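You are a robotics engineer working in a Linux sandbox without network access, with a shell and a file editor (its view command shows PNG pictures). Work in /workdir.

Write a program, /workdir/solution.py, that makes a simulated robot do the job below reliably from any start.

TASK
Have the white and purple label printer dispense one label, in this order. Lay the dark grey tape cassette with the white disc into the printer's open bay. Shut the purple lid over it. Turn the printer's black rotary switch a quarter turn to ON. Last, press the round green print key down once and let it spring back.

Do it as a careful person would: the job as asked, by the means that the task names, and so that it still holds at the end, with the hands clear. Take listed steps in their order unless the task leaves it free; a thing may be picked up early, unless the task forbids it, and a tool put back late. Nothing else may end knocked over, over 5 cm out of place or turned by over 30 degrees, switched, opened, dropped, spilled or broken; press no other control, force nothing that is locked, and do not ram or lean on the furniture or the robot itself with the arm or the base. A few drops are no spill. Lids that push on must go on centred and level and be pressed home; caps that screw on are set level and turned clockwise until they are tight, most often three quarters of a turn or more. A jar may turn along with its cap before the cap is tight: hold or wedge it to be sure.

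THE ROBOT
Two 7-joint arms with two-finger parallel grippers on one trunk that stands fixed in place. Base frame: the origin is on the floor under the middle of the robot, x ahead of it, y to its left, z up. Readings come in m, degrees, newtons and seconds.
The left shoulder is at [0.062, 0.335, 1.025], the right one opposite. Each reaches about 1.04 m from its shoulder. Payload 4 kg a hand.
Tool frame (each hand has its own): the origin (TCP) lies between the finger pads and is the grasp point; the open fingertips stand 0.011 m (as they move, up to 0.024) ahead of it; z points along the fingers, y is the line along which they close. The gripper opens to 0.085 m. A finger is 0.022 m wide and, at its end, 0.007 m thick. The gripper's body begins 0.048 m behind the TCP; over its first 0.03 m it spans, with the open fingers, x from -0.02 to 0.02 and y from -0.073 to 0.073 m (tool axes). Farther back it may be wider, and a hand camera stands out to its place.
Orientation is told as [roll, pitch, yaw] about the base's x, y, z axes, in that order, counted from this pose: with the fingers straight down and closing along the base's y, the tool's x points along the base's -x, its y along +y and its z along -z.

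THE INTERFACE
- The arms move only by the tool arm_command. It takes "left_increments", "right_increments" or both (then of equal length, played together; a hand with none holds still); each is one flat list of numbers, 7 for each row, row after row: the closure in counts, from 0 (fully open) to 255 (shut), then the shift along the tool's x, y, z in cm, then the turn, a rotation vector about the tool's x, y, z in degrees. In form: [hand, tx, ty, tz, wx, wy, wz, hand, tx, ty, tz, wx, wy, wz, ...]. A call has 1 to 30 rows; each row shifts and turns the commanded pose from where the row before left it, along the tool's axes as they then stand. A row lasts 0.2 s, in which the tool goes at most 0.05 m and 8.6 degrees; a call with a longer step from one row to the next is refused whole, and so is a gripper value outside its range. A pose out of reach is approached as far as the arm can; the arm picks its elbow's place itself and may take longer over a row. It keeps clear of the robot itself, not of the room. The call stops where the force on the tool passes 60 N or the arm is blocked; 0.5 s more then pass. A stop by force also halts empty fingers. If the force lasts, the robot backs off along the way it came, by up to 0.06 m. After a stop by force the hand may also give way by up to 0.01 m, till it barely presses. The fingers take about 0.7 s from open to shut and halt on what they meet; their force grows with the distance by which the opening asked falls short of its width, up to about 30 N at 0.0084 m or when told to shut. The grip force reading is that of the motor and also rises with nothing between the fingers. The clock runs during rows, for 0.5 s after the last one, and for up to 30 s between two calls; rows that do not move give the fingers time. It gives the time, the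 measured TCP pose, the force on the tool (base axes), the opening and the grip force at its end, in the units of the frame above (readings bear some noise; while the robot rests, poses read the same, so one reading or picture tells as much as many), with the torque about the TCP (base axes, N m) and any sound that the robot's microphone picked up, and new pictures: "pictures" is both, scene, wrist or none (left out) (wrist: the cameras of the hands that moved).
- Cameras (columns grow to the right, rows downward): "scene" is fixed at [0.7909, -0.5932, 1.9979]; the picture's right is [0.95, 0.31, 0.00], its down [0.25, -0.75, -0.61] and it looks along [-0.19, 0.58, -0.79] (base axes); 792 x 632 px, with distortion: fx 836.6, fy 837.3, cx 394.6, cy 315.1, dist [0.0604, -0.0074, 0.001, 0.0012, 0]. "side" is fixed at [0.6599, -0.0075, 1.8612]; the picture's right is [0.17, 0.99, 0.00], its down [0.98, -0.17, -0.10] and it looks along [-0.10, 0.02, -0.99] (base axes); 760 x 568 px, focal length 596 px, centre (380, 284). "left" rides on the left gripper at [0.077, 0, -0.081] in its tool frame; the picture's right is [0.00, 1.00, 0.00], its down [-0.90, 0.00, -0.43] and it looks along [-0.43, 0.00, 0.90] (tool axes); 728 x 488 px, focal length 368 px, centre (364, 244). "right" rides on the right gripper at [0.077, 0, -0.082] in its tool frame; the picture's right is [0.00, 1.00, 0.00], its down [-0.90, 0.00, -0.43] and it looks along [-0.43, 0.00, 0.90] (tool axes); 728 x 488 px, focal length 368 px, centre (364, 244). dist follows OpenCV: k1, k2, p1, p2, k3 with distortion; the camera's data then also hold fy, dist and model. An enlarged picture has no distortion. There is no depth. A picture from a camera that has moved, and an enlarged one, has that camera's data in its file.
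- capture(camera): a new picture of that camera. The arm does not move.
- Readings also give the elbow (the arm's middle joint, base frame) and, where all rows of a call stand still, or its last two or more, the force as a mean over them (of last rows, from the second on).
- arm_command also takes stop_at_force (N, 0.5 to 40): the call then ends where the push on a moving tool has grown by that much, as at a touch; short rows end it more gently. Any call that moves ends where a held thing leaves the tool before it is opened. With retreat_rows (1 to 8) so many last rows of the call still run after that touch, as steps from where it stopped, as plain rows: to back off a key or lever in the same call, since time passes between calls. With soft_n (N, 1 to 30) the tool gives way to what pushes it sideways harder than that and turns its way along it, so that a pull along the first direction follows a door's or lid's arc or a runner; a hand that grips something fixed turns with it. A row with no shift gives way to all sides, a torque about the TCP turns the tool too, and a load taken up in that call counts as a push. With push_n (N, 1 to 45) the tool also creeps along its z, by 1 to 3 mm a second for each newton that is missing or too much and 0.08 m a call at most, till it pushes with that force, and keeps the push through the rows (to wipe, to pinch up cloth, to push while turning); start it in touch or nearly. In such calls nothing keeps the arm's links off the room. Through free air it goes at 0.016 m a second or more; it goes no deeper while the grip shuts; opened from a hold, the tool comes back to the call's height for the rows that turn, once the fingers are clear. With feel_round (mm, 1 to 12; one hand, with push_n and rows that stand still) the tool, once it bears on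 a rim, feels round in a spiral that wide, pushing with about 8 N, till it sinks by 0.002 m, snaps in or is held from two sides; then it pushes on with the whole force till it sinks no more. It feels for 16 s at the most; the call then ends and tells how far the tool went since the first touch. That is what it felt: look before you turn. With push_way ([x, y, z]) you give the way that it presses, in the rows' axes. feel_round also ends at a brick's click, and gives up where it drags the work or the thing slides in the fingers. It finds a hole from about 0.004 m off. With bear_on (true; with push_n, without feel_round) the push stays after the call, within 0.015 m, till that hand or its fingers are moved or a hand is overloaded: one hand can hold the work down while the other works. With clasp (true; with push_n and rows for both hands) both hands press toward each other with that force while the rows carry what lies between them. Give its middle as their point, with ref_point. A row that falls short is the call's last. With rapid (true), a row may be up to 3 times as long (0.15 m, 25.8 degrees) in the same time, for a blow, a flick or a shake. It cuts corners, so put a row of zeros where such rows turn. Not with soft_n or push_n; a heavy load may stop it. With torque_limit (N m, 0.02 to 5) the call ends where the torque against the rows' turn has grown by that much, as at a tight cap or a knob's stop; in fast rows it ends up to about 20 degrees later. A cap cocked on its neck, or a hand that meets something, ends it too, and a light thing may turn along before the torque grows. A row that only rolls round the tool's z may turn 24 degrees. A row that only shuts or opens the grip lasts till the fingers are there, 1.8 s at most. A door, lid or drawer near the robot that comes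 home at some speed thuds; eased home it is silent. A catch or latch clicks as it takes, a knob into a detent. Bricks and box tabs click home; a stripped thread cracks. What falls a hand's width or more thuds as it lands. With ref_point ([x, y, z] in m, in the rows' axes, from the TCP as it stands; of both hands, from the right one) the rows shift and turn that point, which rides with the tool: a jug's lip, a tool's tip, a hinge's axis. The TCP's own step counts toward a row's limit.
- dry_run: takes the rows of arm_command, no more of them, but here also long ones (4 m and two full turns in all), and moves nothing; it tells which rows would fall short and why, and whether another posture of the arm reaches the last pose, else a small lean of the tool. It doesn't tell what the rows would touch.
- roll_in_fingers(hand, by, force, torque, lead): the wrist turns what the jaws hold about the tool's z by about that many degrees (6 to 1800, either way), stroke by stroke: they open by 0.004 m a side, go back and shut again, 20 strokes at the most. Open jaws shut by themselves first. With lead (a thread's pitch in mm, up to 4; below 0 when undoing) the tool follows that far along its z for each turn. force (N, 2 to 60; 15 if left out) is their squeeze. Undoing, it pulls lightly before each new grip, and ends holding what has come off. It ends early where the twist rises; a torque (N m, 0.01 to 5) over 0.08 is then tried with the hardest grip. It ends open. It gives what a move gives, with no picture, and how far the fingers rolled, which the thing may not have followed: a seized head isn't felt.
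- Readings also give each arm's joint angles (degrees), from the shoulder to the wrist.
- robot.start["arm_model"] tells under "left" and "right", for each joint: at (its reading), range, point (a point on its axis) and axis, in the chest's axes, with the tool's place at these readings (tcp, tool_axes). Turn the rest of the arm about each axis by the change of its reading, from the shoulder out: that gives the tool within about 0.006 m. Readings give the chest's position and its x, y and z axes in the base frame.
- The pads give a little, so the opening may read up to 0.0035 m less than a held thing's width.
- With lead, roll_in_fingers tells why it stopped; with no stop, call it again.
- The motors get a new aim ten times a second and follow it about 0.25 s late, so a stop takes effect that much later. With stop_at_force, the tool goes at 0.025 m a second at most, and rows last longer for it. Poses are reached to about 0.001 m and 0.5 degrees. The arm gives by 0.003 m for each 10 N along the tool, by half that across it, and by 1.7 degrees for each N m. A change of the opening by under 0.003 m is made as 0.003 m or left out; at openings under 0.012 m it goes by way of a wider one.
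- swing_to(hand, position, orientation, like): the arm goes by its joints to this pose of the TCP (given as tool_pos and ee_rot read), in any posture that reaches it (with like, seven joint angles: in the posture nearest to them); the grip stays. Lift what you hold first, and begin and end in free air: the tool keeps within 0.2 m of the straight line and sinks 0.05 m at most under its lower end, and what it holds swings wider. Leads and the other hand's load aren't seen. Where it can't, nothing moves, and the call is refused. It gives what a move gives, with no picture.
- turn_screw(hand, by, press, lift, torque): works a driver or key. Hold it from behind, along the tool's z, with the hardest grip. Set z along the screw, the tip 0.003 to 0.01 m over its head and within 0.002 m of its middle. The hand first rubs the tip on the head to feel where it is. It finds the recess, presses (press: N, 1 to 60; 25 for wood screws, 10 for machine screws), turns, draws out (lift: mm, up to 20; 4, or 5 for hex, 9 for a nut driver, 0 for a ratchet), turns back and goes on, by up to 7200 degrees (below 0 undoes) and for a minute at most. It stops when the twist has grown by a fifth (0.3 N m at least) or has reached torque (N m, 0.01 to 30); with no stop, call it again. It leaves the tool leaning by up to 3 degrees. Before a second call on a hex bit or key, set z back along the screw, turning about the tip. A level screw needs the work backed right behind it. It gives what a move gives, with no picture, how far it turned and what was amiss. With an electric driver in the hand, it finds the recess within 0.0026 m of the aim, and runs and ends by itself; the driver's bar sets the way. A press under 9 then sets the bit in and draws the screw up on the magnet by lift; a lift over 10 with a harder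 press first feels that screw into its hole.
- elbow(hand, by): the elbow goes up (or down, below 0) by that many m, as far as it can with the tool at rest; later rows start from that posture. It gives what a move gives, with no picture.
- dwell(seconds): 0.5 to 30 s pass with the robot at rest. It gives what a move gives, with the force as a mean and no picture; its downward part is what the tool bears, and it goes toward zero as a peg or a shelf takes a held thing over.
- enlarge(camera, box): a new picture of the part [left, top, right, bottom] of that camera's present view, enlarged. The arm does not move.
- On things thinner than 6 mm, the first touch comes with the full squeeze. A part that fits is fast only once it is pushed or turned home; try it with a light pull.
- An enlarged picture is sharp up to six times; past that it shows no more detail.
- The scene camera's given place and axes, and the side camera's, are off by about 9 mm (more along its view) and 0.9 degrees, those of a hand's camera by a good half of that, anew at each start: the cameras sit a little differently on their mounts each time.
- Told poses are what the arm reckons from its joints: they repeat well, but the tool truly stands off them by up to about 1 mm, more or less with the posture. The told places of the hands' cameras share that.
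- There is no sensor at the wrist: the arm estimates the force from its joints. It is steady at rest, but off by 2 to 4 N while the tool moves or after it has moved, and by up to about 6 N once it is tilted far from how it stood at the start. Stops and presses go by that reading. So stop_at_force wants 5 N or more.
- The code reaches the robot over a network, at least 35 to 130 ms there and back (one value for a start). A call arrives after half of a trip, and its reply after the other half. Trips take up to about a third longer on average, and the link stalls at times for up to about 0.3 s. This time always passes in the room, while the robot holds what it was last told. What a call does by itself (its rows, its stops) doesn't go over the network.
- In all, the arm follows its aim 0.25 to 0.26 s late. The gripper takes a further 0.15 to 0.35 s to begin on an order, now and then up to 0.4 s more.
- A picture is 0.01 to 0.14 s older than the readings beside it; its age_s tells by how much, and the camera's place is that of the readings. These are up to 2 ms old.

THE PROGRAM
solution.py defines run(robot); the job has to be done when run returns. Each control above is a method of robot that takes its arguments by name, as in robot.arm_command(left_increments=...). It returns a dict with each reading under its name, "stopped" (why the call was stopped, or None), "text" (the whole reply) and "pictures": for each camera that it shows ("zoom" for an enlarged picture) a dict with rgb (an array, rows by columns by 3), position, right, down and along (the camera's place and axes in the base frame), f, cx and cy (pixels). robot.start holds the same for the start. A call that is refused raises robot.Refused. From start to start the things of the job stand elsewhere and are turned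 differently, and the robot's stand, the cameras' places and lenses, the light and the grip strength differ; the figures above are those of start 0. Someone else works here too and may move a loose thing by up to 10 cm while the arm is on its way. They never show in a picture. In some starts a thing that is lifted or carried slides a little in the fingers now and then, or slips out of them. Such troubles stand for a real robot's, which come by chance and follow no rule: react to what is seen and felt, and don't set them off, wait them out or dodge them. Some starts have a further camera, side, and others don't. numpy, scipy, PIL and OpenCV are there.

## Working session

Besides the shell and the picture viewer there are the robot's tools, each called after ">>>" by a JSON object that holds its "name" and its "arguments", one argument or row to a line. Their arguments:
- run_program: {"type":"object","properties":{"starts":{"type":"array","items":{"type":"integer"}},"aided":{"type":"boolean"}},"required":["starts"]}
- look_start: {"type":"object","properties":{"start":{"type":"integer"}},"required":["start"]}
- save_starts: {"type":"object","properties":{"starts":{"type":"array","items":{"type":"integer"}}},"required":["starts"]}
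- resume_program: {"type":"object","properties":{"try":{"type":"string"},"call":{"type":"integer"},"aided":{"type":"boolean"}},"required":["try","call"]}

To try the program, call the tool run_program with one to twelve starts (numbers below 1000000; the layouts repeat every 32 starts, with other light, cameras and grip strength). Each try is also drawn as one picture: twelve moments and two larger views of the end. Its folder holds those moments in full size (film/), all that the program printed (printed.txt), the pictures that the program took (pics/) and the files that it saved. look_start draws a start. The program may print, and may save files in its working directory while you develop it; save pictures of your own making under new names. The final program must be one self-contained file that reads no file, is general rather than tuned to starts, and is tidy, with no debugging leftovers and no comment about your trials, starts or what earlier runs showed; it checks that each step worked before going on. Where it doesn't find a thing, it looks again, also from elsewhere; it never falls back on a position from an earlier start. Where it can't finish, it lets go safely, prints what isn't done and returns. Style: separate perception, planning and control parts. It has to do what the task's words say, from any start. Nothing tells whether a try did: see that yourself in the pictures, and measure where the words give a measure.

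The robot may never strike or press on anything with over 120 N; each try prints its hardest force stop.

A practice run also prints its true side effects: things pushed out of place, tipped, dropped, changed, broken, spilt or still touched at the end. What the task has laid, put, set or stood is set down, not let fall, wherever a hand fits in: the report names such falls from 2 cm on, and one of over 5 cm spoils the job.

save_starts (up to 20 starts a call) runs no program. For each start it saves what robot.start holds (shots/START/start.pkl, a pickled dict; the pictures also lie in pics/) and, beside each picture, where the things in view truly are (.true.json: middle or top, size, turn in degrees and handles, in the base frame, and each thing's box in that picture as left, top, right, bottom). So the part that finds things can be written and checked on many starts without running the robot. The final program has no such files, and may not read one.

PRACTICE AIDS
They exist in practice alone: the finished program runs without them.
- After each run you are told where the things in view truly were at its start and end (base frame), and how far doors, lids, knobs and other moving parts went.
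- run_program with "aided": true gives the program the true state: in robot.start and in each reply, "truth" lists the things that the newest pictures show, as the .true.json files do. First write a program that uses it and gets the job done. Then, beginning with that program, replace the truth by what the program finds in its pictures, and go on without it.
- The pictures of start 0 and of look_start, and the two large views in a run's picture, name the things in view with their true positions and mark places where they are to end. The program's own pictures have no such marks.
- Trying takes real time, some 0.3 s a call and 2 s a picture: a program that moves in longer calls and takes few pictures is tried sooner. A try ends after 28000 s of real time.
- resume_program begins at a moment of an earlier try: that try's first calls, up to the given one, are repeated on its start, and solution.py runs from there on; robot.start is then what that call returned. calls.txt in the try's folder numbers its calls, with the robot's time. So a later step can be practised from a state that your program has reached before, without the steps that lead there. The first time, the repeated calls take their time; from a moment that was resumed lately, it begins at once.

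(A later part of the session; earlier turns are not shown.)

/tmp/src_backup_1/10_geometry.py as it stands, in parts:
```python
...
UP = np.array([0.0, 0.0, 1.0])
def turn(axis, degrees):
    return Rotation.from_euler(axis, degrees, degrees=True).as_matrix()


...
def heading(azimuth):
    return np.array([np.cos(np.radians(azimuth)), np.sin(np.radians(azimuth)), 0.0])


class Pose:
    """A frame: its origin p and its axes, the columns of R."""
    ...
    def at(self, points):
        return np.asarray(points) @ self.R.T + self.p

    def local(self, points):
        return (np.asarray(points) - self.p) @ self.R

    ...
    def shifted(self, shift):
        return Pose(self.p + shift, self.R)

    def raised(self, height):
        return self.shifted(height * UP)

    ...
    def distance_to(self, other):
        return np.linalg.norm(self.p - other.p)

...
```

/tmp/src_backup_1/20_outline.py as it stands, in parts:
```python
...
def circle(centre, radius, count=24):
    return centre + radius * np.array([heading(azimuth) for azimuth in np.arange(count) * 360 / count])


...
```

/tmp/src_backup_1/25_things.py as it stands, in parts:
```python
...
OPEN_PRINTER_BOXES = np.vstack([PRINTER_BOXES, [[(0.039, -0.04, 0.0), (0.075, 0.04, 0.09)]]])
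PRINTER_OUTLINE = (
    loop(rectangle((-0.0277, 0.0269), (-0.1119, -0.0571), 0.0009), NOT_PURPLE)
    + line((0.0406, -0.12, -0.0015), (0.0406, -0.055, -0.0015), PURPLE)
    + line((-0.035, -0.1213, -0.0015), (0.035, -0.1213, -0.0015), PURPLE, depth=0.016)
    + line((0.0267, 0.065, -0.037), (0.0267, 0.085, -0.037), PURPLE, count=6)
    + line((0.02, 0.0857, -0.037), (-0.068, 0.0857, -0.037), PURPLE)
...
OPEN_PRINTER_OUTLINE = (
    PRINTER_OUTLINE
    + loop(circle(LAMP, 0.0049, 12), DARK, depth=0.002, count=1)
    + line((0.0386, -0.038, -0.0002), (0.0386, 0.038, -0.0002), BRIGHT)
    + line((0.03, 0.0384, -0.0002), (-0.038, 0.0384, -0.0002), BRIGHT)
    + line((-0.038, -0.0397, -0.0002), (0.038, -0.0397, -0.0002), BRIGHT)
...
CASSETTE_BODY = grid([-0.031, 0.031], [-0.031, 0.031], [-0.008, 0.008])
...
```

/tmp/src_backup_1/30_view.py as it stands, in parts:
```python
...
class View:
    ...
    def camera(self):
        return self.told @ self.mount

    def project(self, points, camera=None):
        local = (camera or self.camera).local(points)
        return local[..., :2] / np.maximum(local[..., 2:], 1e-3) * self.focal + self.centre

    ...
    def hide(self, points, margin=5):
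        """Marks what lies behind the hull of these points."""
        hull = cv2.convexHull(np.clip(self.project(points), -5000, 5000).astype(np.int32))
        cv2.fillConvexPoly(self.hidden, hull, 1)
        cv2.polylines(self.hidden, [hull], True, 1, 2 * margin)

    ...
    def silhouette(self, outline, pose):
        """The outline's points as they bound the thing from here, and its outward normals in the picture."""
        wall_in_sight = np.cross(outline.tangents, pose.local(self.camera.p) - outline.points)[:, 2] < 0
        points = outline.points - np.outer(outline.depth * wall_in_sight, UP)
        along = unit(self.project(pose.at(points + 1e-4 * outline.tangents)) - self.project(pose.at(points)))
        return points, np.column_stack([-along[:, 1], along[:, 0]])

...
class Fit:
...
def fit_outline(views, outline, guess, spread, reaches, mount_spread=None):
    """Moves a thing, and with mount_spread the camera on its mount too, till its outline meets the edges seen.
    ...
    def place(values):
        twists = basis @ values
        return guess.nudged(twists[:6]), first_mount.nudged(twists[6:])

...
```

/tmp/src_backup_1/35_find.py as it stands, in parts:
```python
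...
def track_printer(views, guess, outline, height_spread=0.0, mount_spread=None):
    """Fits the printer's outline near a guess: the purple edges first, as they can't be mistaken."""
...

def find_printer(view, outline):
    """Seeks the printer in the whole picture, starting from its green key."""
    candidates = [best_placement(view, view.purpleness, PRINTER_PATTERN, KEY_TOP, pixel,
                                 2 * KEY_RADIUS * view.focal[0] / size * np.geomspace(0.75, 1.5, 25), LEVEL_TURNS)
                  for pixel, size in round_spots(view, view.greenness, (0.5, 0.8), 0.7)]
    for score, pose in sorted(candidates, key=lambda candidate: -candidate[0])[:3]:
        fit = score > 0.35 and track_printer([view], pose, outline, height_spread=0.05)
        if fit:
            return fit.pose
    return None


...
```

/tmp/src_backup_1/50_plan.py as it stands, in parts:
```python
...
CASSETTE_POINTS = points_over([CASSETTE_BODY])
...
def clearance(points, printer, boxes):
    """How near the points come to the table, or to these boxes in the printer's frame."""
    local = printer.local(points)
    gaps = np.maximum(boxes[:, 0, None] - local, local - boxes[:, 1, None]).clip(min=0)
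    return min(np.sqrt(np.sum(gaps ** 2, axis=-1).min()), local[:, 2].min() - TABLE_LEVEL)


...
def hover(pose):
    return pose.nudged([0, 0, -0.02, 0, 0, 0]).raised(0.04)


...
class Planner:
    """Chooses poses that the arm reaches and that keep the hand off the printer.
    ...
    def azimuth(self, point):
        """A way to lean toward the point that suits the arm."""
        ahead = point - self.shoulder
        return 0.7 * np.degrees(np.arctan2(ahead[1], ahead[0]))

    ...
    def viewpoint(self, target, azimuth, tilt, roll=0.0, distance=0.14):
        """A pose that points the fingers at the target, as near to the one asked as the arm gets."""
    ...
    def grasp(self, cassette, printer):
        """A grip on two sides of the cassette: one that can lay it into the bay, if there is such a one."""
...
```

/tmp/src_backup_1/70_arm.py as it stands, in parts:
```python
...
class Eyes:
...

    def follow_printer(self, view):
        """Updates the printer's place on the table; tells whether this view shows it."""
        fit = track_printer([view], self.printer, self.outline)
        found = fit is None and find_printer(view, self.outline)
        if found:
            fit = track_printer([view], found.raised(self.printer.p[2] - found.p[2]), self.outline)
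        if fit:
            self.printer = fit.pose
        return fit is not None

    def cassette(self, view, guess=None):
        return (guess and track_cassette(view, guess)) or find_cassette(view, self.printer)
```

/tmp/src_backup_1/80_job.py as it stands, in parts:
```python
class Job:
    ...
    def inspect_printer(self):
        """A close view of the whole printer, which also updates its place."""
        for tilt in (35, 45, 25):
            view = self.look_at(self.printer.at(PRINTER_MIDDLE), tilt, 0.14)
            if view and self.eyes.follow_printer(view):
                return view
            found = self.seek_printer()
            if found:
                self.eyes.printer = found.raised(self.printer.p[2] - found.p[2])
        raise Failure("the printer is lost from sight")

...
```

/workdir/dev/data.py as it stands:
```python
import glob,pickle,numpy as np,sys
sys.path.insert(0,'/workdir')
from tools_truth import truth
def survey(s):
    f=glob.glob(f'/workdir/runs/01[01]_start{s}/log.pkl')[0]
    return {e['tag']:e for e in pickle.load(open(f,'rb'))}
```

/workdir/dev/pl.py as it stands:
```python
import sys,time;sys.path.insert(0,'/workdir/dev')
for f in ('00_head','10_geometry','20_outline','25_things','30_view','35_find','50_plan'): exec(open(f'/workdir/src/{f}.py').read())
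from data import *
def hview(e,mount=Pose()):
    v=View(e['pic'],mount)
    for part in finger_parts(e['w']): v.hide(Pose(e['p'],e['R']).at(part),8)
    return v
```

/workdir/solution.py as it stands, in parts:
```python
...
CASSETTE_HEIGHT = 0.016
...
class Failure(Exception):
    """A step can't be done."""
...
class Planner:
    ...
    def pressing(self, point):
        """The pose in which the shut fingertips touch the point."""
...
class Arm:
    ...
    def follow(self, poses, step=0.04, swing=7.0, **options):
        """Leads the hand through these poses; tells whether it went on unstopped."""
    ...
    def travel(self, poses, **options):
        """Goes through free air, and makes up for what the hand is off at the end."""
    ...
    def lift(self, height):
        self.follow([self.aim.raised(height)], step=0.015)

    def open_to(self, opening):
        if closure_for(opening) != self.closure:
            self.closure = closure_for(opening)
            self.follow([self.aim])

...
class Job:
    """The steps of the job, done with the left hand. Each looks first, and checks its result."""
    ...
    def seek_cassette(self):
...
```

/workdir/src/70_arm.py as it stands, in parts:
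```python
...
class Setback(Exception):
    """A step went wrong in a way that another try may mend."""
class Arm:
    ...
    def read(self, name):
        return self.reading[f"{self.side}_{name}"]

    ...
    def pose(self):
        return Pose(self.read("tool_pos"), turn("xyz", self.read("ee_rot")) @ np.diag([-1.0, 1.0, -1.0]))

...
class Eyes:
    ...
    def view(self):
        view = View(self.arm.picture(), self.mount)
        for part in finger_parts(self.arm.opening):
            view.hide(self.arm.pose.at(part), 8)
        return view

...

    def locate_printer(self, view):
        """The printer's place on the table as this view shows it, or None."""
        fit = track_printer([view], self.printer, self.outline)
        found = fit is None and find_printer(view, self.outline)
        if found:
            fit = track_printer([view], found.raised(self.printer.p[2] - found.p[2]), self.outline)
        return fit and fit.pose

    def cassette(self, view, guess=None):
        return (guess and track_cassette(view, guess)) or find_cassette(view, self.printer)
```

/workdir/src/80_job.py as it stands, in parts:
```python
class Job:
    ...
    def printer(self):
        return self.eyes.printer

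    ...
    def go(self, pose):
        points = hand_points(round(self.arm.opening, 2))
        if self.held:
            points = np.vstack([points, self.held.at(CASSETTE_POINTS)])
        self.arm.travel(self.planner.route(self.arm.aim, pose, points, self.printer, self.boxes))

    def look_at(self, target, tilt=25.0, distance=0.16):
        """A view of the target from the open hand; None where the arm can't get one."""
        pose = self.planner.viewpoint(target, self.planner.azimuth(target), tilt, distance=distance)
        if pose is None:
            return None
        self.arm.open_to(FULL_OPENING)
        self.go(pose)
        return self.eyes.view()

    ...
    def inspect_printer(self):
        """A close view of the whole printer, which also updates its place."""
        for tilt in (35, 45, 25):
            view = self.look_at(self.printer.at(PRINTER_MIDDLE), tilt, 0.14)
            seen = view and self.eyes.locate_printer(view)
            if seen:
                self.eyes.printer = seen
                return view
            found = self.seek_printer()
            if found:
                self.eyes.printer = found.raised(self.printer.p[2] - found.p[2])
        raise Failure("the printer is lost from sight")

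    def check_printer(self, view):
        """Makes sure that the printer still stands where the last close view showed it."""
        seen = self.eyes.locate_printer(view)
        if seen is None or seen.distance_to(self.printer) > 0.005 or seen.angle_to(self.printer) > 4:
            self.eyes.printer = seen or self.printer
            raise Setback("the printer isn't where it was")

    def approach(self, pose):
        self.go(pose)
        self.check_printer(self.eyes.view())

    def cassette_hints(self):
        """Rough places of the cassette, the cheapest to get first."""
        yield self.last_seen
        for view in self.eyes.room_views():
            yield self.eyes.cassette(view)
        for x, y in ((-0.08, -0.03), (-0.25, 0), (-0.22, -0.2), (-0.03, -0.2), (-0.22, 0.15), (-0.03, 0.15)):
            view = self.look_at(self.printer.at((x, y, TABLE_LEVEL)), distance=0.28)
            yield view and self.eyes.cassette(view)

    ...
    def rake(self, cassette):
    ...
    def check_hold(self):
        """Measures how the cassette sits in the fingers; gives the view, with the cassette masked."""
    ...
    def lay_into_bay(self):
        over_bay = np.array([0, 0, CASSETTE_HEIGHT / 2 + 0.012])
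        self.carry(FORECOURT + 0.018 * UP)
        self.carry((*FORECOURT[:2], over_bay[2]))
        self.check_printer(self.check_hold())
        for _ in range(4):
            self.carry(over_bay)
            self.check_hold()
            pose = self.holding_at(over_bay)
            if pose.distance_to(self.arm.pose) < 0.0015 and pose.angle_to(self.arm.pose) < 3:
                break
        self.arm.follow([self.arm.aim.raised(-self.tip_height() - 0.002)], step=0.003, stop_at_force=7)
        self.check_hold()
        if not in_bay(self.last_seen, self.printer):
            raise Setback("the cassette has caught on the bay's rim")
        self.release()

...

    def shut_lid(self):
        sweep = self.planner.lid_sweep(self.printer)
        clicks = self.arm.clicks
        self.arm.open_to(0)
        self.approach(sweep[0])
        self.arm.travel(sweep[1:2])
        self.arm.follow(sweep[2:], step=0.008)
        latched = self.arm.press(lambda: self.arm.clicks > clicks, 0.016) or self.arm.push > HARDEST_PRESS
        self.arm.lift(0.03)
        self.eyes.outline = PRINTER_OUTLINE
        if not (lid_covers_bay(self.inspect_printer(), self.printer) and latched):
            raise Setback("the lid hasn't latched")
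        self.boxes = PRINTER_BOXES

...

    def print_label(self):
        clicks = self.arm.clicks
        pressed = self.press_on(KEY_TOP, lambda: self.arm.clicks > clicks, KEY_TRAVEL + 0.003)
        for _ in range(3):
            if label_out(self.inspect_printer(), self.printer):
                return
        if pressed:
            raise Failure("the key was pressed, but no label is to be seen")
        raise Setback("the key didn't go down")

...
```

```bash
cd /workdir && for s in 16 18 19; do echo == $s; grep -A3 -E "approach r1 " runs/015_start$s/trace.txt | grep -E "approach r1|track_printer" | cut -c1-150; done; cat > dev/hv.py <<'E'
from pl import *
import pickle
def load(d): return pickle.load(open(f'/workdir/runs/{d}/views.pkl','rb'))
def draw(e,outline):
    v=hview(e,Pose(*e['mount']));P=Pose(*e['printer']);im=np.ascontiguousarray(e['pic']['rgb'][...,::-1]).copy()
    im[v.hidden>0]=im[v.hidden>0]//2+np.array([60,0,0],np.uint8)
    pts,_=v.silhouette(outline,P)
    for q in v.project(P.at(pts)): cv2.circle(im,tuple(np.clip(q,-999,999).astype(int)),2,(0,255,0),-1)
    return im
if __name__=='__main__':
    ims=[]
    for d in ('015_start18','015_start19'):
        for e in load(d):
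            if 'approach' in e['where']: ims.append(draw(e,OPEN_PRINTER_OUTLINE if e['where'].startswith(('load','shut')) else PRINTER_OUTLINE));print(d,e['where'])
    ims=[ims[i] for i in (0,1,4,5,6,7)]
    cv2.imwrite('/workdir/v/hover.png',np.vstack([np.hstack(ims[i:i+2]) for i in (0,2,4)]))
E
cd dev && python3 hv.py
```

```text
== 16
47 t79.7 load_cassette/seat/press_on/approach r1 [0.8285, 0.0117, 0.994] az-15.7 t33.0 F [-0.6, 1.4, -0.2] w 0.0 q [35, 59, 43, 35, -38, 60, 4] el [0.
      > track_printer [0.8329, 0.0123, 0.9411] yaw -0.3 slope 0.0 share 0.93 n 137
== 18
43 t75.2 load_cassette/seat/press_on/approach r1 [0.8287, 0.1091, 0.9969] az-11.6 t30.0 F [0.2, -0.8, -3.1] w 0.0 q [18, 52, 5, 42, -2, 57, -5] el [0.
      > track_printer [0.8317, 0.1095, 0.9403] yaw 0.4 slope 0.0 share 0.88 n 114
== 19
44 t75.7 load_cassette/seat/press_on/approach r1 [0.8272, 0.1101, 0.996] az-10.9 t29.8 F [0.1, 1.1, -1.1] w 0.0 q [21, 52, 11, 42, -8, 57, -2] el [0.3
      > track_printer [0.8326, 0.1101, 0.9398] yaw -0.3 slope 0.0 share 0.88 n 136
015_start18 load_cassette/seat/press_on/approach
015_start18 shut_lid/approach
015_start18 shut_lid/approach
015_start18 shut_lid/approach
015_start19 load_cassette/seat/press_on/approach
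015_start19 shut_lid/approach
015_start19 turn_switch/approach
015_start19 turn_switch/approach
015_start19 print_label/press_on/approach
```

View /workdir/v/hover.png

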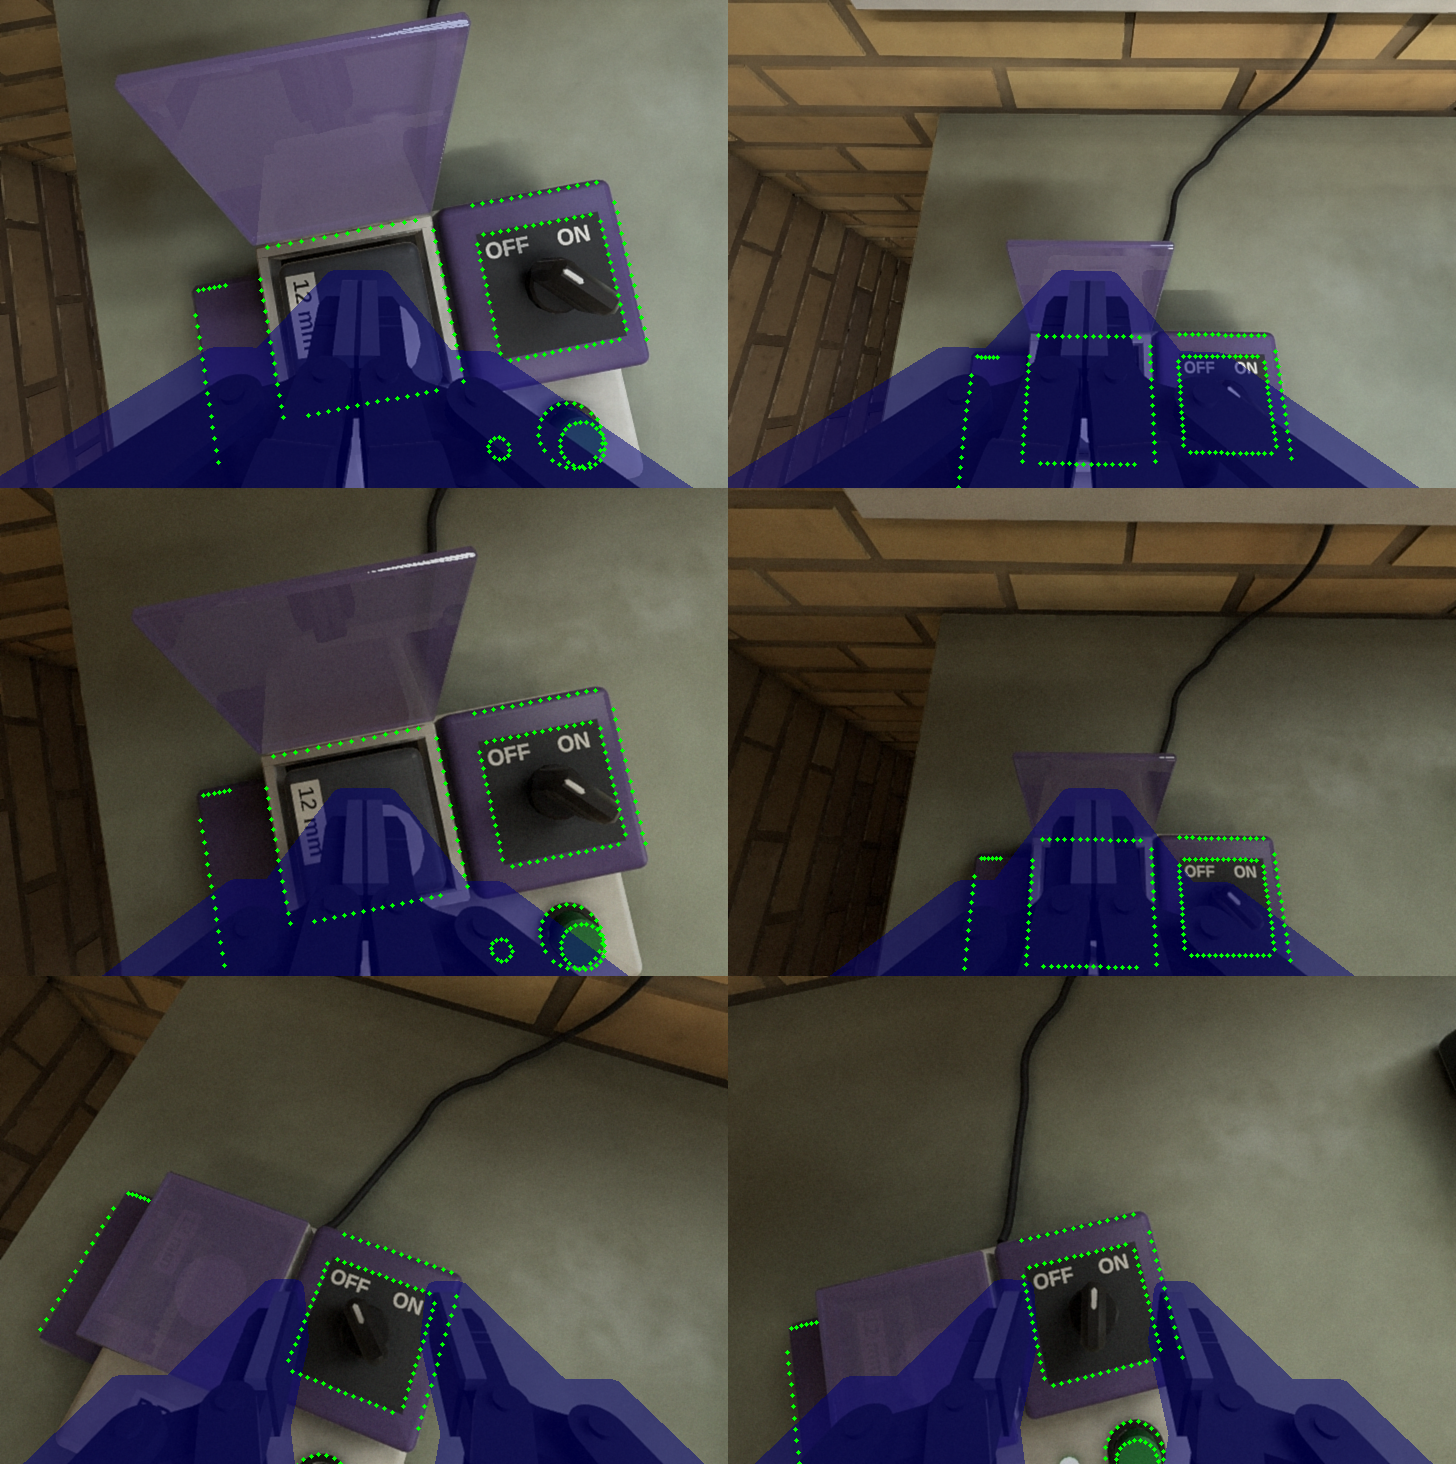

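```bash
cd /workdir && for s in 16 18 19; do echo == $s; grep -A4 -E "approach/view|approach/picture|/approach.* r1 " runs/015_start$s/trace.txt | grep -E " r1 |track_printer" | cut -c1-130; done
```

```text
== 16
47 t79.7 load_cassette/seat/press_on/approach r1 [0.8285, 0.0117, 0.994] az-15.7 t33.0 F [-0.6, 1.4, -0.2] w 0.0 q [35, 59, 43, 35
      > track_printer [0.8329, 0.0123, 0.9411] yaw -0.3 slope 0.0 share 0.93 n 137
49 t82.1 load_cassette/seat/press_on/press r1 [0.8288, 0.0113, 0.9755] az-15.7 t33.0 F [0.2, 0.0, 0.8] w 0.0 q [36, 59, 42, 38, -3
73 t108.0 shut_lid/approach/view/view r1 [0.8493, 0.0116, 1.0829] az-10.3 t49.8 F [-1.4, -0.5, -0.3] w 0.0 q [43, 51, 48, 49, -37,
      > track_printer [0.8334, 0.0117, 0.9411] yaw -0.3 slope 0.0 share 0.98 n 47
100 t141.4 turn_switch/approach/view/view r1 [0.8224, -0.0763, 1.0049] az13.9 t56.1 F [-0.3, 0.4, 0.9] w 0.0448 q [56, 72, 73, 32,
      > track_printer [0.8332, 0.0113, 0.9411] yaw -0.5 slope 0.0 share 0.96 n 66
102 t145.0 turn_switch/open_to r1 [0.8223, -0.0771, 0.9748] az13.8 t56.1 F [-1.0, -1.0, 0.7] w 0.0101 q [57, 74, 72, 35, -26, 52, 
111 t160.2 turn_switch/approach/view/view r1 [0.8229, -0.07, 1.008] az-20.4 t40.7 F [-1.1, -0.6, 0.1] w 0.0448 q [39, 57, 32, 39, 
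      > track_printer [0.8353, 0.0112, 0.9411] yaw -1.1 slope 0.0 share 0.92 n 73
113 t164.1 turn_switch/open_to r1 [0.8231, -0.07, 0.9785] az-20.2 t41.1 F [1.0, 0.2, 1.1] w 0.0101 q [40, 58, 31, 43, -27, 43, 2] 
122 t179.3 print_label/press_on/approach/view r1 [0.754, -0.0727, 0.9742] az-20.6 t29.9 F [0.6, -0.9, 0.4] w 0.0 q [42, 55, 32, 44
      > track_printer [0.8359, 0.0117, 0.9411] yaw -2.6 slope 0.0 share 0.83 n 70
124 t181.5 print_label/press_on/press r1 [0.7536, -0.0735, 0.9561] az-20.6 t30.0 F [0.3, 0.2, 2.6] w 0.0 q [43, 55, 31, 46, -25, 5
== 18
43 t75.2 load_cassette/seat/press_on/approach r1 [0.8287, 0.1091, 0.9969] az-11.6 t30.0 F [0.2, -0.8, -3.1] w 0.0 q [18, 52, 5, 42
      > track_printer [0.8317, 0.1095, 0.9403] yaw 0.4 slope 0.0 share 0.88 n 114
45 t77.7 load_cassette/seat/press_on/press r1 [0.8284, 0.1087, 0.9788] az-11.4 t30.0 F [2.3, -0.9, 0.1] w 0.0 q [19, 52, 5, 44, -2
72 t105.5 shut_lid/approach/go/travel r1 [0.849, 0.1097, 1.0802] az-0.4 t46.0 F [0.1, -2.0, 0.0] w 0.0 q [28, 44, 16, 52, 5, 41, -
73 t106.3 shut_lid/approach/view/view r1 [0.849, 0.1096, 1.0807] az-0.4 t46.1 F [0.5, -0.8, -0.3] w 0.0 q [28, 44, 16, 52, 5, 41, 
      > track_printer None
74 t107.5 let_go/release/open_to r1 [0.849, 0.1095, 1.0806] az-0.4 t46.1 F [0.5, -0.9, -0.3] w 0.0099 q [28, 44, 16, 52, 5, 41, -2
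78 t113.7 shut_lid/approach/go/travel r1 [0.8488, 0.1098, 1.0827] az-0.3 t46.1 F [1.6, 0.5, 0.5] w 0.0 q [27, 44, 16, 52, 5, 41, -
79 t114.4 shut_lid/approach/view/view r1 [0.8488, 0.1098, 1.0822] az-0.4 t46.1 F [1.7, 0.5, 0.6] w 0.0 q [27, 44, 16, 52, 5, 41, -
      > track_printer None
80 t115.6 let_go/release/open_to r1 [0.849, 0.1098, 1.082] az-0.4 t46.1 F [1.6, 0.5, 0.5] w 0.0099 q [27, 44, 16, 52, 5, 41, -23] 
84 t121.8 shut_lid/approach/view/view r1 [0.8487, 0.1097, 1.0818] az0.0 t46.3 F [1.1, 0.4, 0.9] w 0.0 q [28, 44, 16, 52, 6, 41, -2
      > track_printer None
85 t123.0 let_go/release/open_to r1 [0.8486, 0.1097, 1.0819] az0.0 t46.3 F [1.0, 0.3, 0.9] w 0.0099 q [28, 44, 16, 52, 6, 41, -23]
== 19
44 t75.7 load_cassette/seat/press_on/approach r1 [0.8272, 0.1101, 0.996] az-10.9 t29.8 F [0.1, 1.1, -1.1] w 0.0 q [21, 52, 11, 42,
      > track_printer [0.8326, 0.1101, 0.9398] yaw -0.3 slope 0.0 share 0.88 n 136
46 t77.8 load_cassette/seat/press_on/press r1 [0.8266, 0.1098, 0.9773] az-10.9 t29.8 F [-1.4, 2.0, 0.6] w 0.0 q [21, 52, 11, 45, -
72 t104.5 shut_lid/approach/go/travel r1 [0.8493, 0.1104, 1.0822] az0.4 t46.0 F [0.1, 0.8, -1.9] w 0.0 q [30, 45, 22, 51, -1, 42, 
73 t105.2 shut_lid/approach/view/view r1 [0.8493, 0.1105, 1.0821] az0.4 t46.0 F [0.1, 0.9, -1.9] w 0.0 q [30, 45, 22, 51, -1, 42, 
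      > track_printer [0.8338, 0.1096, 0.9398] yaw -0.6 slope 0.0 share 0.94 n 51
101 t139.3 turn_switch/approach/view/view r1 [0.8214, 0.022, 1.0069] az20.3 t42.9 F [1.2, -0.1, -3.3] w 0.0451 q [42, 62, 35, 30, 
      > track_printer [0.8319, 0.1094, 0.9398] yaw -0.3 slope 0.0 share 0.98 n 80
103 t143.1 turn_switch/open_to r1 [0.8212, 0.0219, 0.9769] az20.0 t43.0 F [1.5, 0.7, -2.4] w 0.0101 q [43, 62, 35, 36, 3, 58, -54]
112 t157.9 turn_switch/approach/view/view r1 [0.8218, 0.0273, 1.0079] az-13.4 t34.8 F [-0.1, -0.4, -0.9] w 0.0447 q [26, 52, 7, 42
      > track_printer [0.8318, 0.1094, 0.9398] yaw 0.1 slope 0.0 share 0.88 n 86
114 t161.9 turn_switch/open_to r1 [0.8222, 0.0272, 0.9776] az-13.4 t34.8 F [2.2, 1.4, -1.2] w 0.0101 q [26, 53, 7, 46, 0, 47, -10]
123 t177.4 print_label/press_on/approach/view r1 [0.7529, 0.0243, 0.9732] az-16.1 t29.9 F [1.3, 0.4, -0.8] w 0.0 q [28, 46, 6, 59,
      > track_printer [0.832, 0.1107, 0.9398] yaw -1.3 slope 0.0 share 1.00 n 84
125 t179.6 print_label/press_on/press r1 [0.7535, 0.0239, 0.9551] az-16.1 t29.9 F [0.5, 1.1, 0.0] w 0.0 q [28, 46, 6, 61, 0, 44, -
```

```bash
cd /workdir && python3 - <<'E'
p='src/35_find.py';s=open(p).read()
s=s.replace('''def find_printer(view, outline):''','''def printer_stands_at(view, pose, outline):
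    """Whether those of the printer's edges that are in view lie within a few millimetres of this place."""
    scale = view.focal[0] / view.camera.distance_to(pose)
    fit = fit_outline([view], outline, pose, [0.003, 0.003, 0, 0, 0, 0.02], (max(0.004 * scale, 4), 4, 2.5))
    return fit.share > 0.55 and fit.pose.distance_to(pose) < 0.006


def find_printer(view, outline):''')
open(p,'w').write(s)
E
cat > dev/t7.py <<'E'
from hv import *
import glob
rng=np.random.default_rng(0)
def fitat(v,P,o):
    scale = v.focal[0] / v.camera.distance_to(P)
    return fit_outline([v], o, P, [0.003, 0.003, 0, 0, 0, 0.02], (max(0.004 * scale, 4), 4, 2.5))
for d in sorted(glob.glob('/workdir/runs/015_*')+glob.glob('/workdir/runs/014_*')):
    d=d.split('/')[-1];out=[]
    for e in load(d):
        w=e['where']
        if 'approach' in w or ('lay_into' in w and not out):
            o=OPEN_PRINTER_OUTLINE if w.startswith(('load','shut')) else PRINTER_OUTLINE
            v=hview(e,Pose(*e['mount']));P=Pose(*e['printer'])
            if 'lay_into' in w:
                T=[t for t in e['truth'] if t['name']=='tape cassette'][0];v.hide(Pose(T['centre'],turn('z',T['yaw'])).at(CASSETTE_BODY))
            f=fitat(v,P,o)
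            miss=[sum(printer_stands_at(v,P.shifted(r*heading(a)),o) for a in range(0,360,30)) for r in (.008,.012,.02,.05,.1)]
            out.append(f"{w[:4]} {f.share:.2f}/{f.count}/{1e3*f.pose.distance_to(P):.1f} {miss}")
    print(d,*out,sep='\n    ')
E
cd dev && time python3 t7.py
```

```text
014_start10
    load 0.92/129/1.5 [np.int64(0), np.int64(0), np.int64(0), np.int64(0), np.int64(0)]
014_start11
    load 0.95/141/1.6 [np.int64(0), np.int64(0), np.int64(0), np.int64(0), np.int64(0)]
014_start12
    load 0.92/115/1.4 [np.int64(0), np.int64(0), np.int64(0), np.int64(0), np.int64(0)]
014_start13
    load 0.82/97/1.6 [np.int64(0), np.int64(0), np.int64(0), np.int64(0), np.int64(0)]
014_start14
    load 0.94/106/1.3 [np.int64(0), np.int64(0), np.int64(0), np.int64(0), np.int64(0)]
014_start3
    load 0.92/116/2.1 [np.int64(1), np.int64(0), np.int64(0), np.int64(0), np.int64(0)]
014_start4
    load 0.94/126/1.3 [np.int64(0), np.int64(0), np.int64(0), np.int64(0), np.int64(0)]
014_start6
    load 0.83/98/1.9 [np.int64(0), np.int64(0), np.int64(0), np.int64(0), np.int64(0)]
014_start8
    load 0.89/116/2.0 [np.int64(0), np.int64(0), np.int64(0), np.int64(0), np.int64(0)]
014_start9
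    load 0.95/141/1.2 [np.int64(0), np.int64(0), np.int64(0), np.int64(0), np.int64(0)]
015_start16
    load 0.86/118/1.7 [np.int64(0), np.int64(0), np.int64(0), np.int64(0), np.int64(0)]
    load 0.93/137/1.8 [np.int64(1), np.int64(0), np.int64(0), np.int64(0), np.int64(0)]
    shut 0.96/46/1.6 [np.int64(4), np.int64(2), np.int64(1), np.int64(0), np.int64(0)]
    turn 0.94/66/1.2 [np.int64(0), np.int64(1), np.int64(0), np.int64(0), np.int64(0)]
    turn 0.94/73/2.0 [np.int64(3), np.int64(1), np.int64(0), np.int64(0), np.int64(1)]
    prin 0.83/70/0.7 [np.int64(0), np.int64(0), np.int64(0), np.int64(0), np.int64(0)]
015_start18
    load 0.76/68/2.0 [np.int64(0), np.int64(0), np.int64(0), np.int64(0), np.int64(0)]
    load 0.94/121/0.9 [np.int64(2), np.int64(0), np.int64(0), np.int64(0), np.int64(0)]
    shut 0.93/28/2.1 [np.int64(5), np.int64(2), np.int64(1), np.int64(0), np.int64(0)]
    shut 0.93/28/1.9 [np.int64(3), np.int64(2), np.int64(1), np.int64(0), np.int64(0)]
    shut 0.93/28/1.9 [np.int64(3), np.int64(2), np.int64(1), np.int64(0), np.int64(0)]
015_start19
    load 0.90/108/1.6 [np.int64(0), np.int64(0), np.int64(0), np.int64(0), np.int64(0)]
    load 0.88/137/0.8 [np.int64(2), np.int64(0), np.int64(0), np.int64(0), np.int64(0)]
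    shut 0.98/52/3.1 [np.int64(6), np.int64(2), np.int64(0), np.int64(0), np.int64(0)]
    turn 0.93/76/1.4 [np.int64(2), np.int64(0), np.int64(1), np.int64(0), np.int64(0)]
    turn 0.88/86/1.6 [np.int64(1), np.int64(0), np.int64(0), np.int64(0), np.int64(0)]
    prin 0.99/83/1.4 [np.int64(1), np.int64(0), np.int64(0), np.int64(0), np.int64(0)]
real	0m11.656s
user	0m10.937s
sys	0m0.316s
```

```bash
cd /workdir && python3 - <<'E'
p='src/35_find.py';s=open(p).read()
s=s.replace("fit.share > 0.55 and fit.pose.distance_to(pose) < 0.006","fit.share > 0.6 and fit.pose.distance_to(pose) < 0.006")
open(p,'w').write(s)
p='src/70_arm.py';s=open(p).read()
old=s[s.index('    def locate_printer(self, view):'):s.index('    def cassette(self, view, guess=None):')]
new='''    def follow_printer(self, view):
        """Updates the printer's place on the table; tells whether this view shows it."""
        fit = track_printer([view], self.printer, self.outline)
        found = fit is None and find_printer(view, self.outline)
        if found:
            fit = track_printer([view], found.raised(self.printer.p[2] - found.p[2]), self.outline)
        if fit:
            self.printer = fit.pose
        return fit is not None

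    def check_printer(self, view):
        if not printer_stands_at(view, self.printer, self.outline):
            raise Setback("the printer isn't where it was")

'''
s=s.replace(old,new);open(p,'w').write(s)
p='src/80_job.py';s=open(p).read()
s=s.replace('''            seen = view and self.eyes.locate_printer(view)
            if seen:
                self.eyes.printer = seen
                return view
''','''            if view and self.eyes.follow_printer(view):
                return view
''')
old=s[s.index('    def check_printer(self, view):'):s.index('    def cassette_hints(self):')]
s=s.replace(old,'')
s=s.replace('''    def look_at(self, target''','''    def approach(self, pose):
        """Goes to a pose just short of touching the printer, and makes sure that it is still there."""
        self.go(pose)
        self.eyes.check_printer(self.eyes.view())

    def look_at(self, target''')
s=s.replace("self.check_printer(self.check_hold())","self.eyes.check_printer(self.check_hold())")
s=s.replace('''    def shut_lid(self):
''','''    def shut_lid(self):
        self.inspect_printer()
''')
s=s.replace('''    def print_label(self):
''','''    def print_label(self):
        self.inspect_printer()
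''')
open(p,'w').write(s)
E
cat > dev/t6.py <<'E'
from pl import *
from multiprocessing import Pool
PL=Planner(np.array([0.06,0.33,1.025]))
def case(i):
    rng=np.random.default_rng(i)
    bay=np.array([rng.choice([.83,.88]),rng.choice([.11,.11,.06]),.94])
    rel=np.array([rng.uniform(-.14,-.04),rng.uniform(-.185,-.17),-.052])
    P=Pose(bay);C=Pose(bay+rel+rng.uniform(0.04,.10)*heading(rng.uniform(0,360))*(i%3>0),turn('z',rng.uniform(0,90)))
    if clearance(C.at(CASSETTE_POINTS)+.01*UP,P,OPEN_PRINTER_BOXES)<.008:return None
    return P,C
def one(i):
    if not case(i): return None
    P,C=case(i)
    tag=(i,P.p[:2].tolist(),P.local(C.p)[:2].round(3).tolist(),round(C.yaw));out='';key=(P.p[1],i%3>0)
    for k in range(4):
        if PL.viewpoint(C.p,PL.azimuth(C.p),25,distance=.16) is None:return key,out+'V',tag
        g=PL.grasp(C,P)
        if g:return key,out+('g' if g.fits_bay else 's'),tag
        try:r=PL.rake(C,P)
        except Failure:return key,out+'X',tag
        C=C.shifted((r[2].p-r[1].p)*.95);out+='r'
    return key,out+'X',tag
if __name__=='__main__':
    from collections import Counter
    R=[r for r in Pool(2).map(one,range(int(sys.argv[1]))) if r]
    for k in sorted({r[0] for r in R}): print(k,dict(Counter(r[1] for r in R if r[0]==k)))
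    for r in [r for r in R if r[1][-1] in 'XV'][:30]:print(r[1:])
E
cd dev && nproc && time python3 t6.py 360
```

```text
2
(np.float64(0.06), False) {'g': 12, 'rg': 14, 's': 5, 'X': 4}
(np.float64(0.06), True) {'g': 44, 's': 10, 'rg': 2, 'rs': 1, 'X': 4}
(np.float64(0.11), False) {'g': 35, 's': 11, 'rg': 19, 'rs': 1}
(np.float64(0.11), True) {'g': 76, 's': 5, 'rg': 2, 'X': 2, 'rs': 1}
('X', (115, [0.88, 0.06], [0.01, -0.176], 11))
('X', (183, [0.88, 0.06], [-0.05, -0.175], 67))
('X', (249, [0.88, 0.06], [-0.042, -0.171], 82))
('X', (250, [0.83, 0.11], [-0.021, -0.176], 74))
('X', (253, [0.88, 0.11], [0.006, -0.178], 64))
('X', (257, [0.88, 0.06], [0.036, -0.207], 31))
('X', (315, [0.88, 0.06], [-0.052, -0.18], 64))
('X', (330, [0.88, 0.06], [-0.048, -0.173], 19))
('X', (338, [0.88, 0.06], [0.005, -0.236], 15))
('X', (340, [0.83, 0.06], [-0.005, -0.188], 52))
real	0m28.864s
user	0m40.285s
sys	0m9.777s
```

```bash
cd /workdir && cat > build.sh <<'E'
#!/bin/bash
cd /workdir
cat src/*.py > solution.py
if [ "$1" = dev ]; then [ -n "$2" ] && cat dev/exp_$2.py >> solution.py; cat dev/trace.py >> solution.py; fi
python3 -m pyflakes solution.py 2>/dev/null; python3 -c "import ast;ast.parse(open('solution.py').read())"; awk 'length>120{print FILENAME": "FNR" too long"}' src/*.py; wc -l solution.py
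E
cat > dev/exp_drag.py <<'E'


def _drag(self, cassette):
    for depth, shift in ((0.004, (-0.02, -0.02, 0)), (0.008, (-0.03, 0.0, 0)), (0.012, (-0.03, 0.0, 0))):
        top = cassette.p + CASSETTE_HEIGHT / 2 * UP
        pose = self.planner.pressing(top)
        self.arm.open_to(0)
        self.go(pose.raised(0.03))
        self.arm.travel([pose.raised(0.004)], step=0.005, stop_at_force=8)
        self.arm.follow([pose.raised(-depth)], step=0.003)
        print('down', self.arm.read('contact_force'), self.arm.tip - top)
        self.arm.follow([self.arm.aim.shifted(shift)], step=0.005)
        print('drawn', self.arm.read('contact_force'), self.arm.tip - top)
        self.arm.lift(0.04)
        after = self.seek_cassette()
        print('moved', after.p - cassette.p, 'asked', shift, after.yaw - cassette.yaw)
        cassette = after
    raise Failure('test')
Job.rake = _drag
E
./build.sh dev drag
```

```text
1244 solution.py
```

>>> {"name": "run_program", "arguments": {
  "starts": [5,15]
}}

```text
start 5: the program ran to its end; ended at 98 s after 52 calls; force stops 0; side effects: none; picture: runs/016_start5/film.png
truly, at the start (base frame, m): tape cassette middle [0.811, -0.074, 0.888], turned -52.0 degrees; label printer cassette bay top [0.88, 0.11, 0.92], turned -90.0 degrees; label printer lid middle [0.937, 0.11, 0.984], turned to 110.0 degrees (shut 0.0, open 110.0); label printer switch middle [0.88, 0.025, 0.953], turned to 0.0 degrees (shut 0.0, open 90.0); label printer print key middle [0.805, 0.02, 0.921], slid to -0.0 (shut 0.0, open 0.005); spliced lead middle [0.62, -0.15, 0.885], turned 5.0 degrees; painted finger plate middle [0.62, -0.07, 0.884], turned 0.0 degrees; ceiling light switch middle [0.53, 0.517, 1.2], turned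 to 7.0 degrees (shut -7.0, open 7.0); hot-air stand nozzle middle [0.752, -0.33, 1.153], slid to 0.0 (shut 0.0, open 0.1)
truly, at the end (base frame, m): tape cassette middle [0.712, -0.147, 0.888], turned -53.0 degrees; label printer cassette bay top [0.88, 0.11, 0.92], turned -90.0 degrees; label printer lid middle [0.937, 0.11, 0.984], turned to 110.0 degrees (shut 0.0, open 110.0); label printer switch middle [0.88, 0.025, 0.953], turned to 0.0 degrees (shut 0.0, open 90.0); label printer print key middle [0.805, 0.02, 0.921], slid to -0.0 (shut 0.0, open 0.005); label printer middle [0.85, 0.093, 0.91], turned -90.0 degrees; painted finger plate middle [0.62, -0.07, 0.884], turned 0.0 degrees; hot-air stand nozzle middle [0.752, -0.33, 1.153], slid to 0.0 (shut 0.0, open 0.1); parts packet middle [1.049, 0.235, 1.252], turned -89.0 degrees; crimps drawer middle [1.076, 0.118, 1.257], slid to 0.0 (shut 0.0, open 0.1); spliced lead middle [0.599, -0.151, 0.885], turned 6.0 degrees; relays drawer middle [1.076, 0.022, 1.257], slid to -0.0 (shut 0.0, open 0.1); sleeves drawer middle [1.076, 0.214, 1.257], slid to -0.0 (shut 0.0, open 0.1); leds drawer middle [1.076, 0.118, 1.313], slid to -0.0 (shut 0.0, open 0.1); twelve volt bulb middle [0.65, -0.5, 0.906], turned -90.0 degrees; parts packet middle [1.049, 0.043, 1.364], turned -90.0 degrees
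truly, parts that move: label printer lid turns from 0 (shut) to 110 (open) degrees: 110 at the start, 110 to 110 on the way, 110 at the end; label printer switch turns from 0 (shut) to 90 (open) degrees: 0 at the start, 0 to 0 on the way, 0 at the end; label printer print key slides from 0 (shut) to 5 (open) mm: -0 at the start, -0 to -0 on the way, -0 at the end; ceiling light switch turns from -7 (shut) to 7 (open) degrees: 7 at the start, 7 to 7 on the way, 7 at the end; hot-air stand nozzle slides from 0 (shut) to 100 (open) mm: 0 at the start, 0 to 0 on the way, 0 at the end; crimps drawer slides from 0 (shut) to 100 (open) mm: 0 at the start, 0 to 0 on the way, 0 at the end; relays drawer slides from 0 (shut) to 100 (open) mm: -0 at the start, -0 to -0 on the way, -0 at the end; sleeves drawer slides from 0 (shut) to 100 (open) mm: -0 at the start, -0 to -0 on the way, -0 at the end
down [3.3, 0.7, 2.4] [ 1.40917679e-05 -3.55879750e-04 -3.14223114e-03]
drawn [2.8, 1.5, 0.7] [-0.02008838 -0.0205629  -0.00334223]
moved [-0.03787898 -0.07239357 -0.00050593] asked (-0.02, -0.02, 0) -0.36250128014764016
down [0.6, 1.7, 8.5] [4.10414199e-04 7.36460916e-05 6.93097715e-04]
drawn [3.5, 0.7, 6.5] [-0.02794798 -0.00024453  0.00060185]
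moved [-3.08005680e-02  6.08291099e-05  2.54780228e-05] asked (-0.03, 0.0, 0) -0.004453252453913592
down [-0.9, 2.0, 10.1] [0.00090678 0.00060466 0.00056105]
drawn [3.8, -0.5, 9.7] [-0.02786015 -0.00194737  0.00038252]
moved [-0.03072872 -0.00063893 -0.00022348] asked (-0.03, 0.0, 0) -0.13290077505254771
Stopped, as test. Not done: lay the cassette into the bay, shut the lid, turn the switch to ON, press the print key.

start 15: the program ran to its end; ended at 98 s after 52 calls; force stops 0; side effects: none; picture: runs/016_start15/film.png
truly, at the start (base frame, m): tape cassette middle [0.78, -0.066, 0.888], turned -76.0 degrees; label printer cassette bay top [0.83, 0.11, 0.92], turned -90.0 degrees; label printer lid middle [0.887, 0.11, 0.984], turned to 110.0 degrees (shut 0.0, open 110.0); label printer switch middle [0.83, 0.025, 0.953], turned to 0.0 degrees (shut 0.0, open 90.0); label printer print key middle [0.755, 0.02, 0.921], slid to -0.0 (shut 0.0, open 0.005); ceiling light switch middle [0.48, 0.517, 1.2], turned to 7.0 degrees (shut -7.0, open 7.0); twelve volt bulb middle [0.6, -0.5, 0.906], turned -90.0 degrees; six volt bulb middle [0.6, -0.55, 0.903], turned -90.0 degrees; hot-air stand nozzle middle [0.702, -0.33, 1.153], slid to 0.0 (shut 0.0, open 0.1); yellow duster middle [0.57, -0.751, 0.883], its own corners [[0.528, -0.807, 0.881], [0.533, -0.808, 0.883], [0.535, -0.807, 0.884], [0.53, -0.805, 0.887]], 27% lying open
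truly, at the end (base frame, m): tape cassette middle [0.7, -0.085, 0.888], turned -76.0 degrees; label printer cassette bay top [0.83, 0.11, 0.92], turned -90.0 degrees; label printer lid middle [0.887, 0.11, 0.984], turned to 110.0 degrees (shut 0.0, open 110.0); label printer switch middle [0.83, 0.025, 0.953], turned to 0.0 degrees (shut 0.0, open 90.0); label printer print key middle [0.755, 0.02, 0.921], slid to -0.0 (shut 0.0, open 0.005); label printer middle [0.8, 0.093, 0.91], turned -90.0 degrees; painted finger plate middle [0.57, -0.07, 0.884], turned 0.0 degrees; crimps drawer middle [1.026, 0.118, 1.257], slid to 0.0 (shut 0.0, open 0.1); spliced lead middle [0.57, -0.15, 0.885], turned 5.0 degrees; twelve volt bulb middle [0.6, -0.5, 0.906], turned -90.0 degrees; six volt bulb middle [0.6, -0.55, 0.903], turned -90.0 degrees; sleeves drawer middle [1.026, 0.214, 1.257], slid to -0.0 (shut 0.0, open 0.1); switches drawer middle [1.026, -0.074, 1.257], slid to 0.0 (shut 0.0, open 0.1); electric bench wire drawer middle [0.688, 0.01, 0.738], slid to 0.0 (shut 0.0, open 0.351); hot-air stand nozzle middle [0.702, -0.33, 1.153], slid to 0.0 (shut 0.0, open 0.1); yellow duster middle [0.57, -0.751, 0.883], its own corners [[0.528, -0.807, 0.881], [0.533, -0.808, 0.883], [0.535, -0.807, 0.884], [0.53, -0.805, 0.887]], 27% lying open
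truly, parts that move: label printer lid turns from 0 (shut) to 110 (open) degrees: 110 at the start, 110 to 110 on the way, 110 at the end; label printer switch turns from 0 (shut) to 90 (open) degrees: 0 at the start, 0 to 0 on the way, 0 at the end; label printer print key slides from 0 (shut) to 5 (open) mm: -0 at the start, -0 to -0 on the way, -0 at the end; ceiling light switch turns from -7 (shut) to 7 (open) degrees: 7 at the start, 7 to 7 on the way, 7 at the end; hot-air stand nozzle slides from 0 (shut) to 100 (open) mm: 0 at the start, 0 to 0 on the way, 0 at the end; crimps drawer slides from 0 (shut) to 100 (open) mm: 0 at the start, 0 to 0 on the way, 0 at the end; sleeves drawer slides from 0 (shut) to 100 (open) mm: -0 at the start, -0 to -0 on the way, -0 at the end; switches drawer slides from 0 (shut) to 100 (open) mm: 0 at the start, 0 to 0 on the way, 0 at the end
down [-1.8, 2.0, 5.2] [ 0.00030536 -0.00010093  0.0002271 ]
drawn [0.0, 0.9, 3.1] [-0.01899243 -0.01908868  0.00023655]
moved [-0.01969212 -0.0200686   0.00079597] asked (-0.02, -0.02, 0) -0.17208579522292666
down [-2.0, -0.2, 8.2] [ 0.00074866 -0.00108675 -0.00065481]
drawn [1.9, 0.4, 7.2] [-0.0280085  -0.00100345 -0.00054996]
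moved [-0.03095011  0.00020237 -0.00028191] asked (-0.03, 0.0, 0) 0.029320919215450658
down [-3.2, 1.4, 10.3] [ 0.00078733 -0.0006156  -0.0004729 ]
drawn [2.4, -0.6, 9.5] [-0.02594002 -0.00017948 -0.00025303]
moved [-0.02910394  0.00114606 -0.00018282] asked (-0.03, 0.0, 0) 0.03401292265228051
Stopped, as test. Not done: lay the cassette into the bay, shut the lid, turn the switch to ON, press the print key.
```

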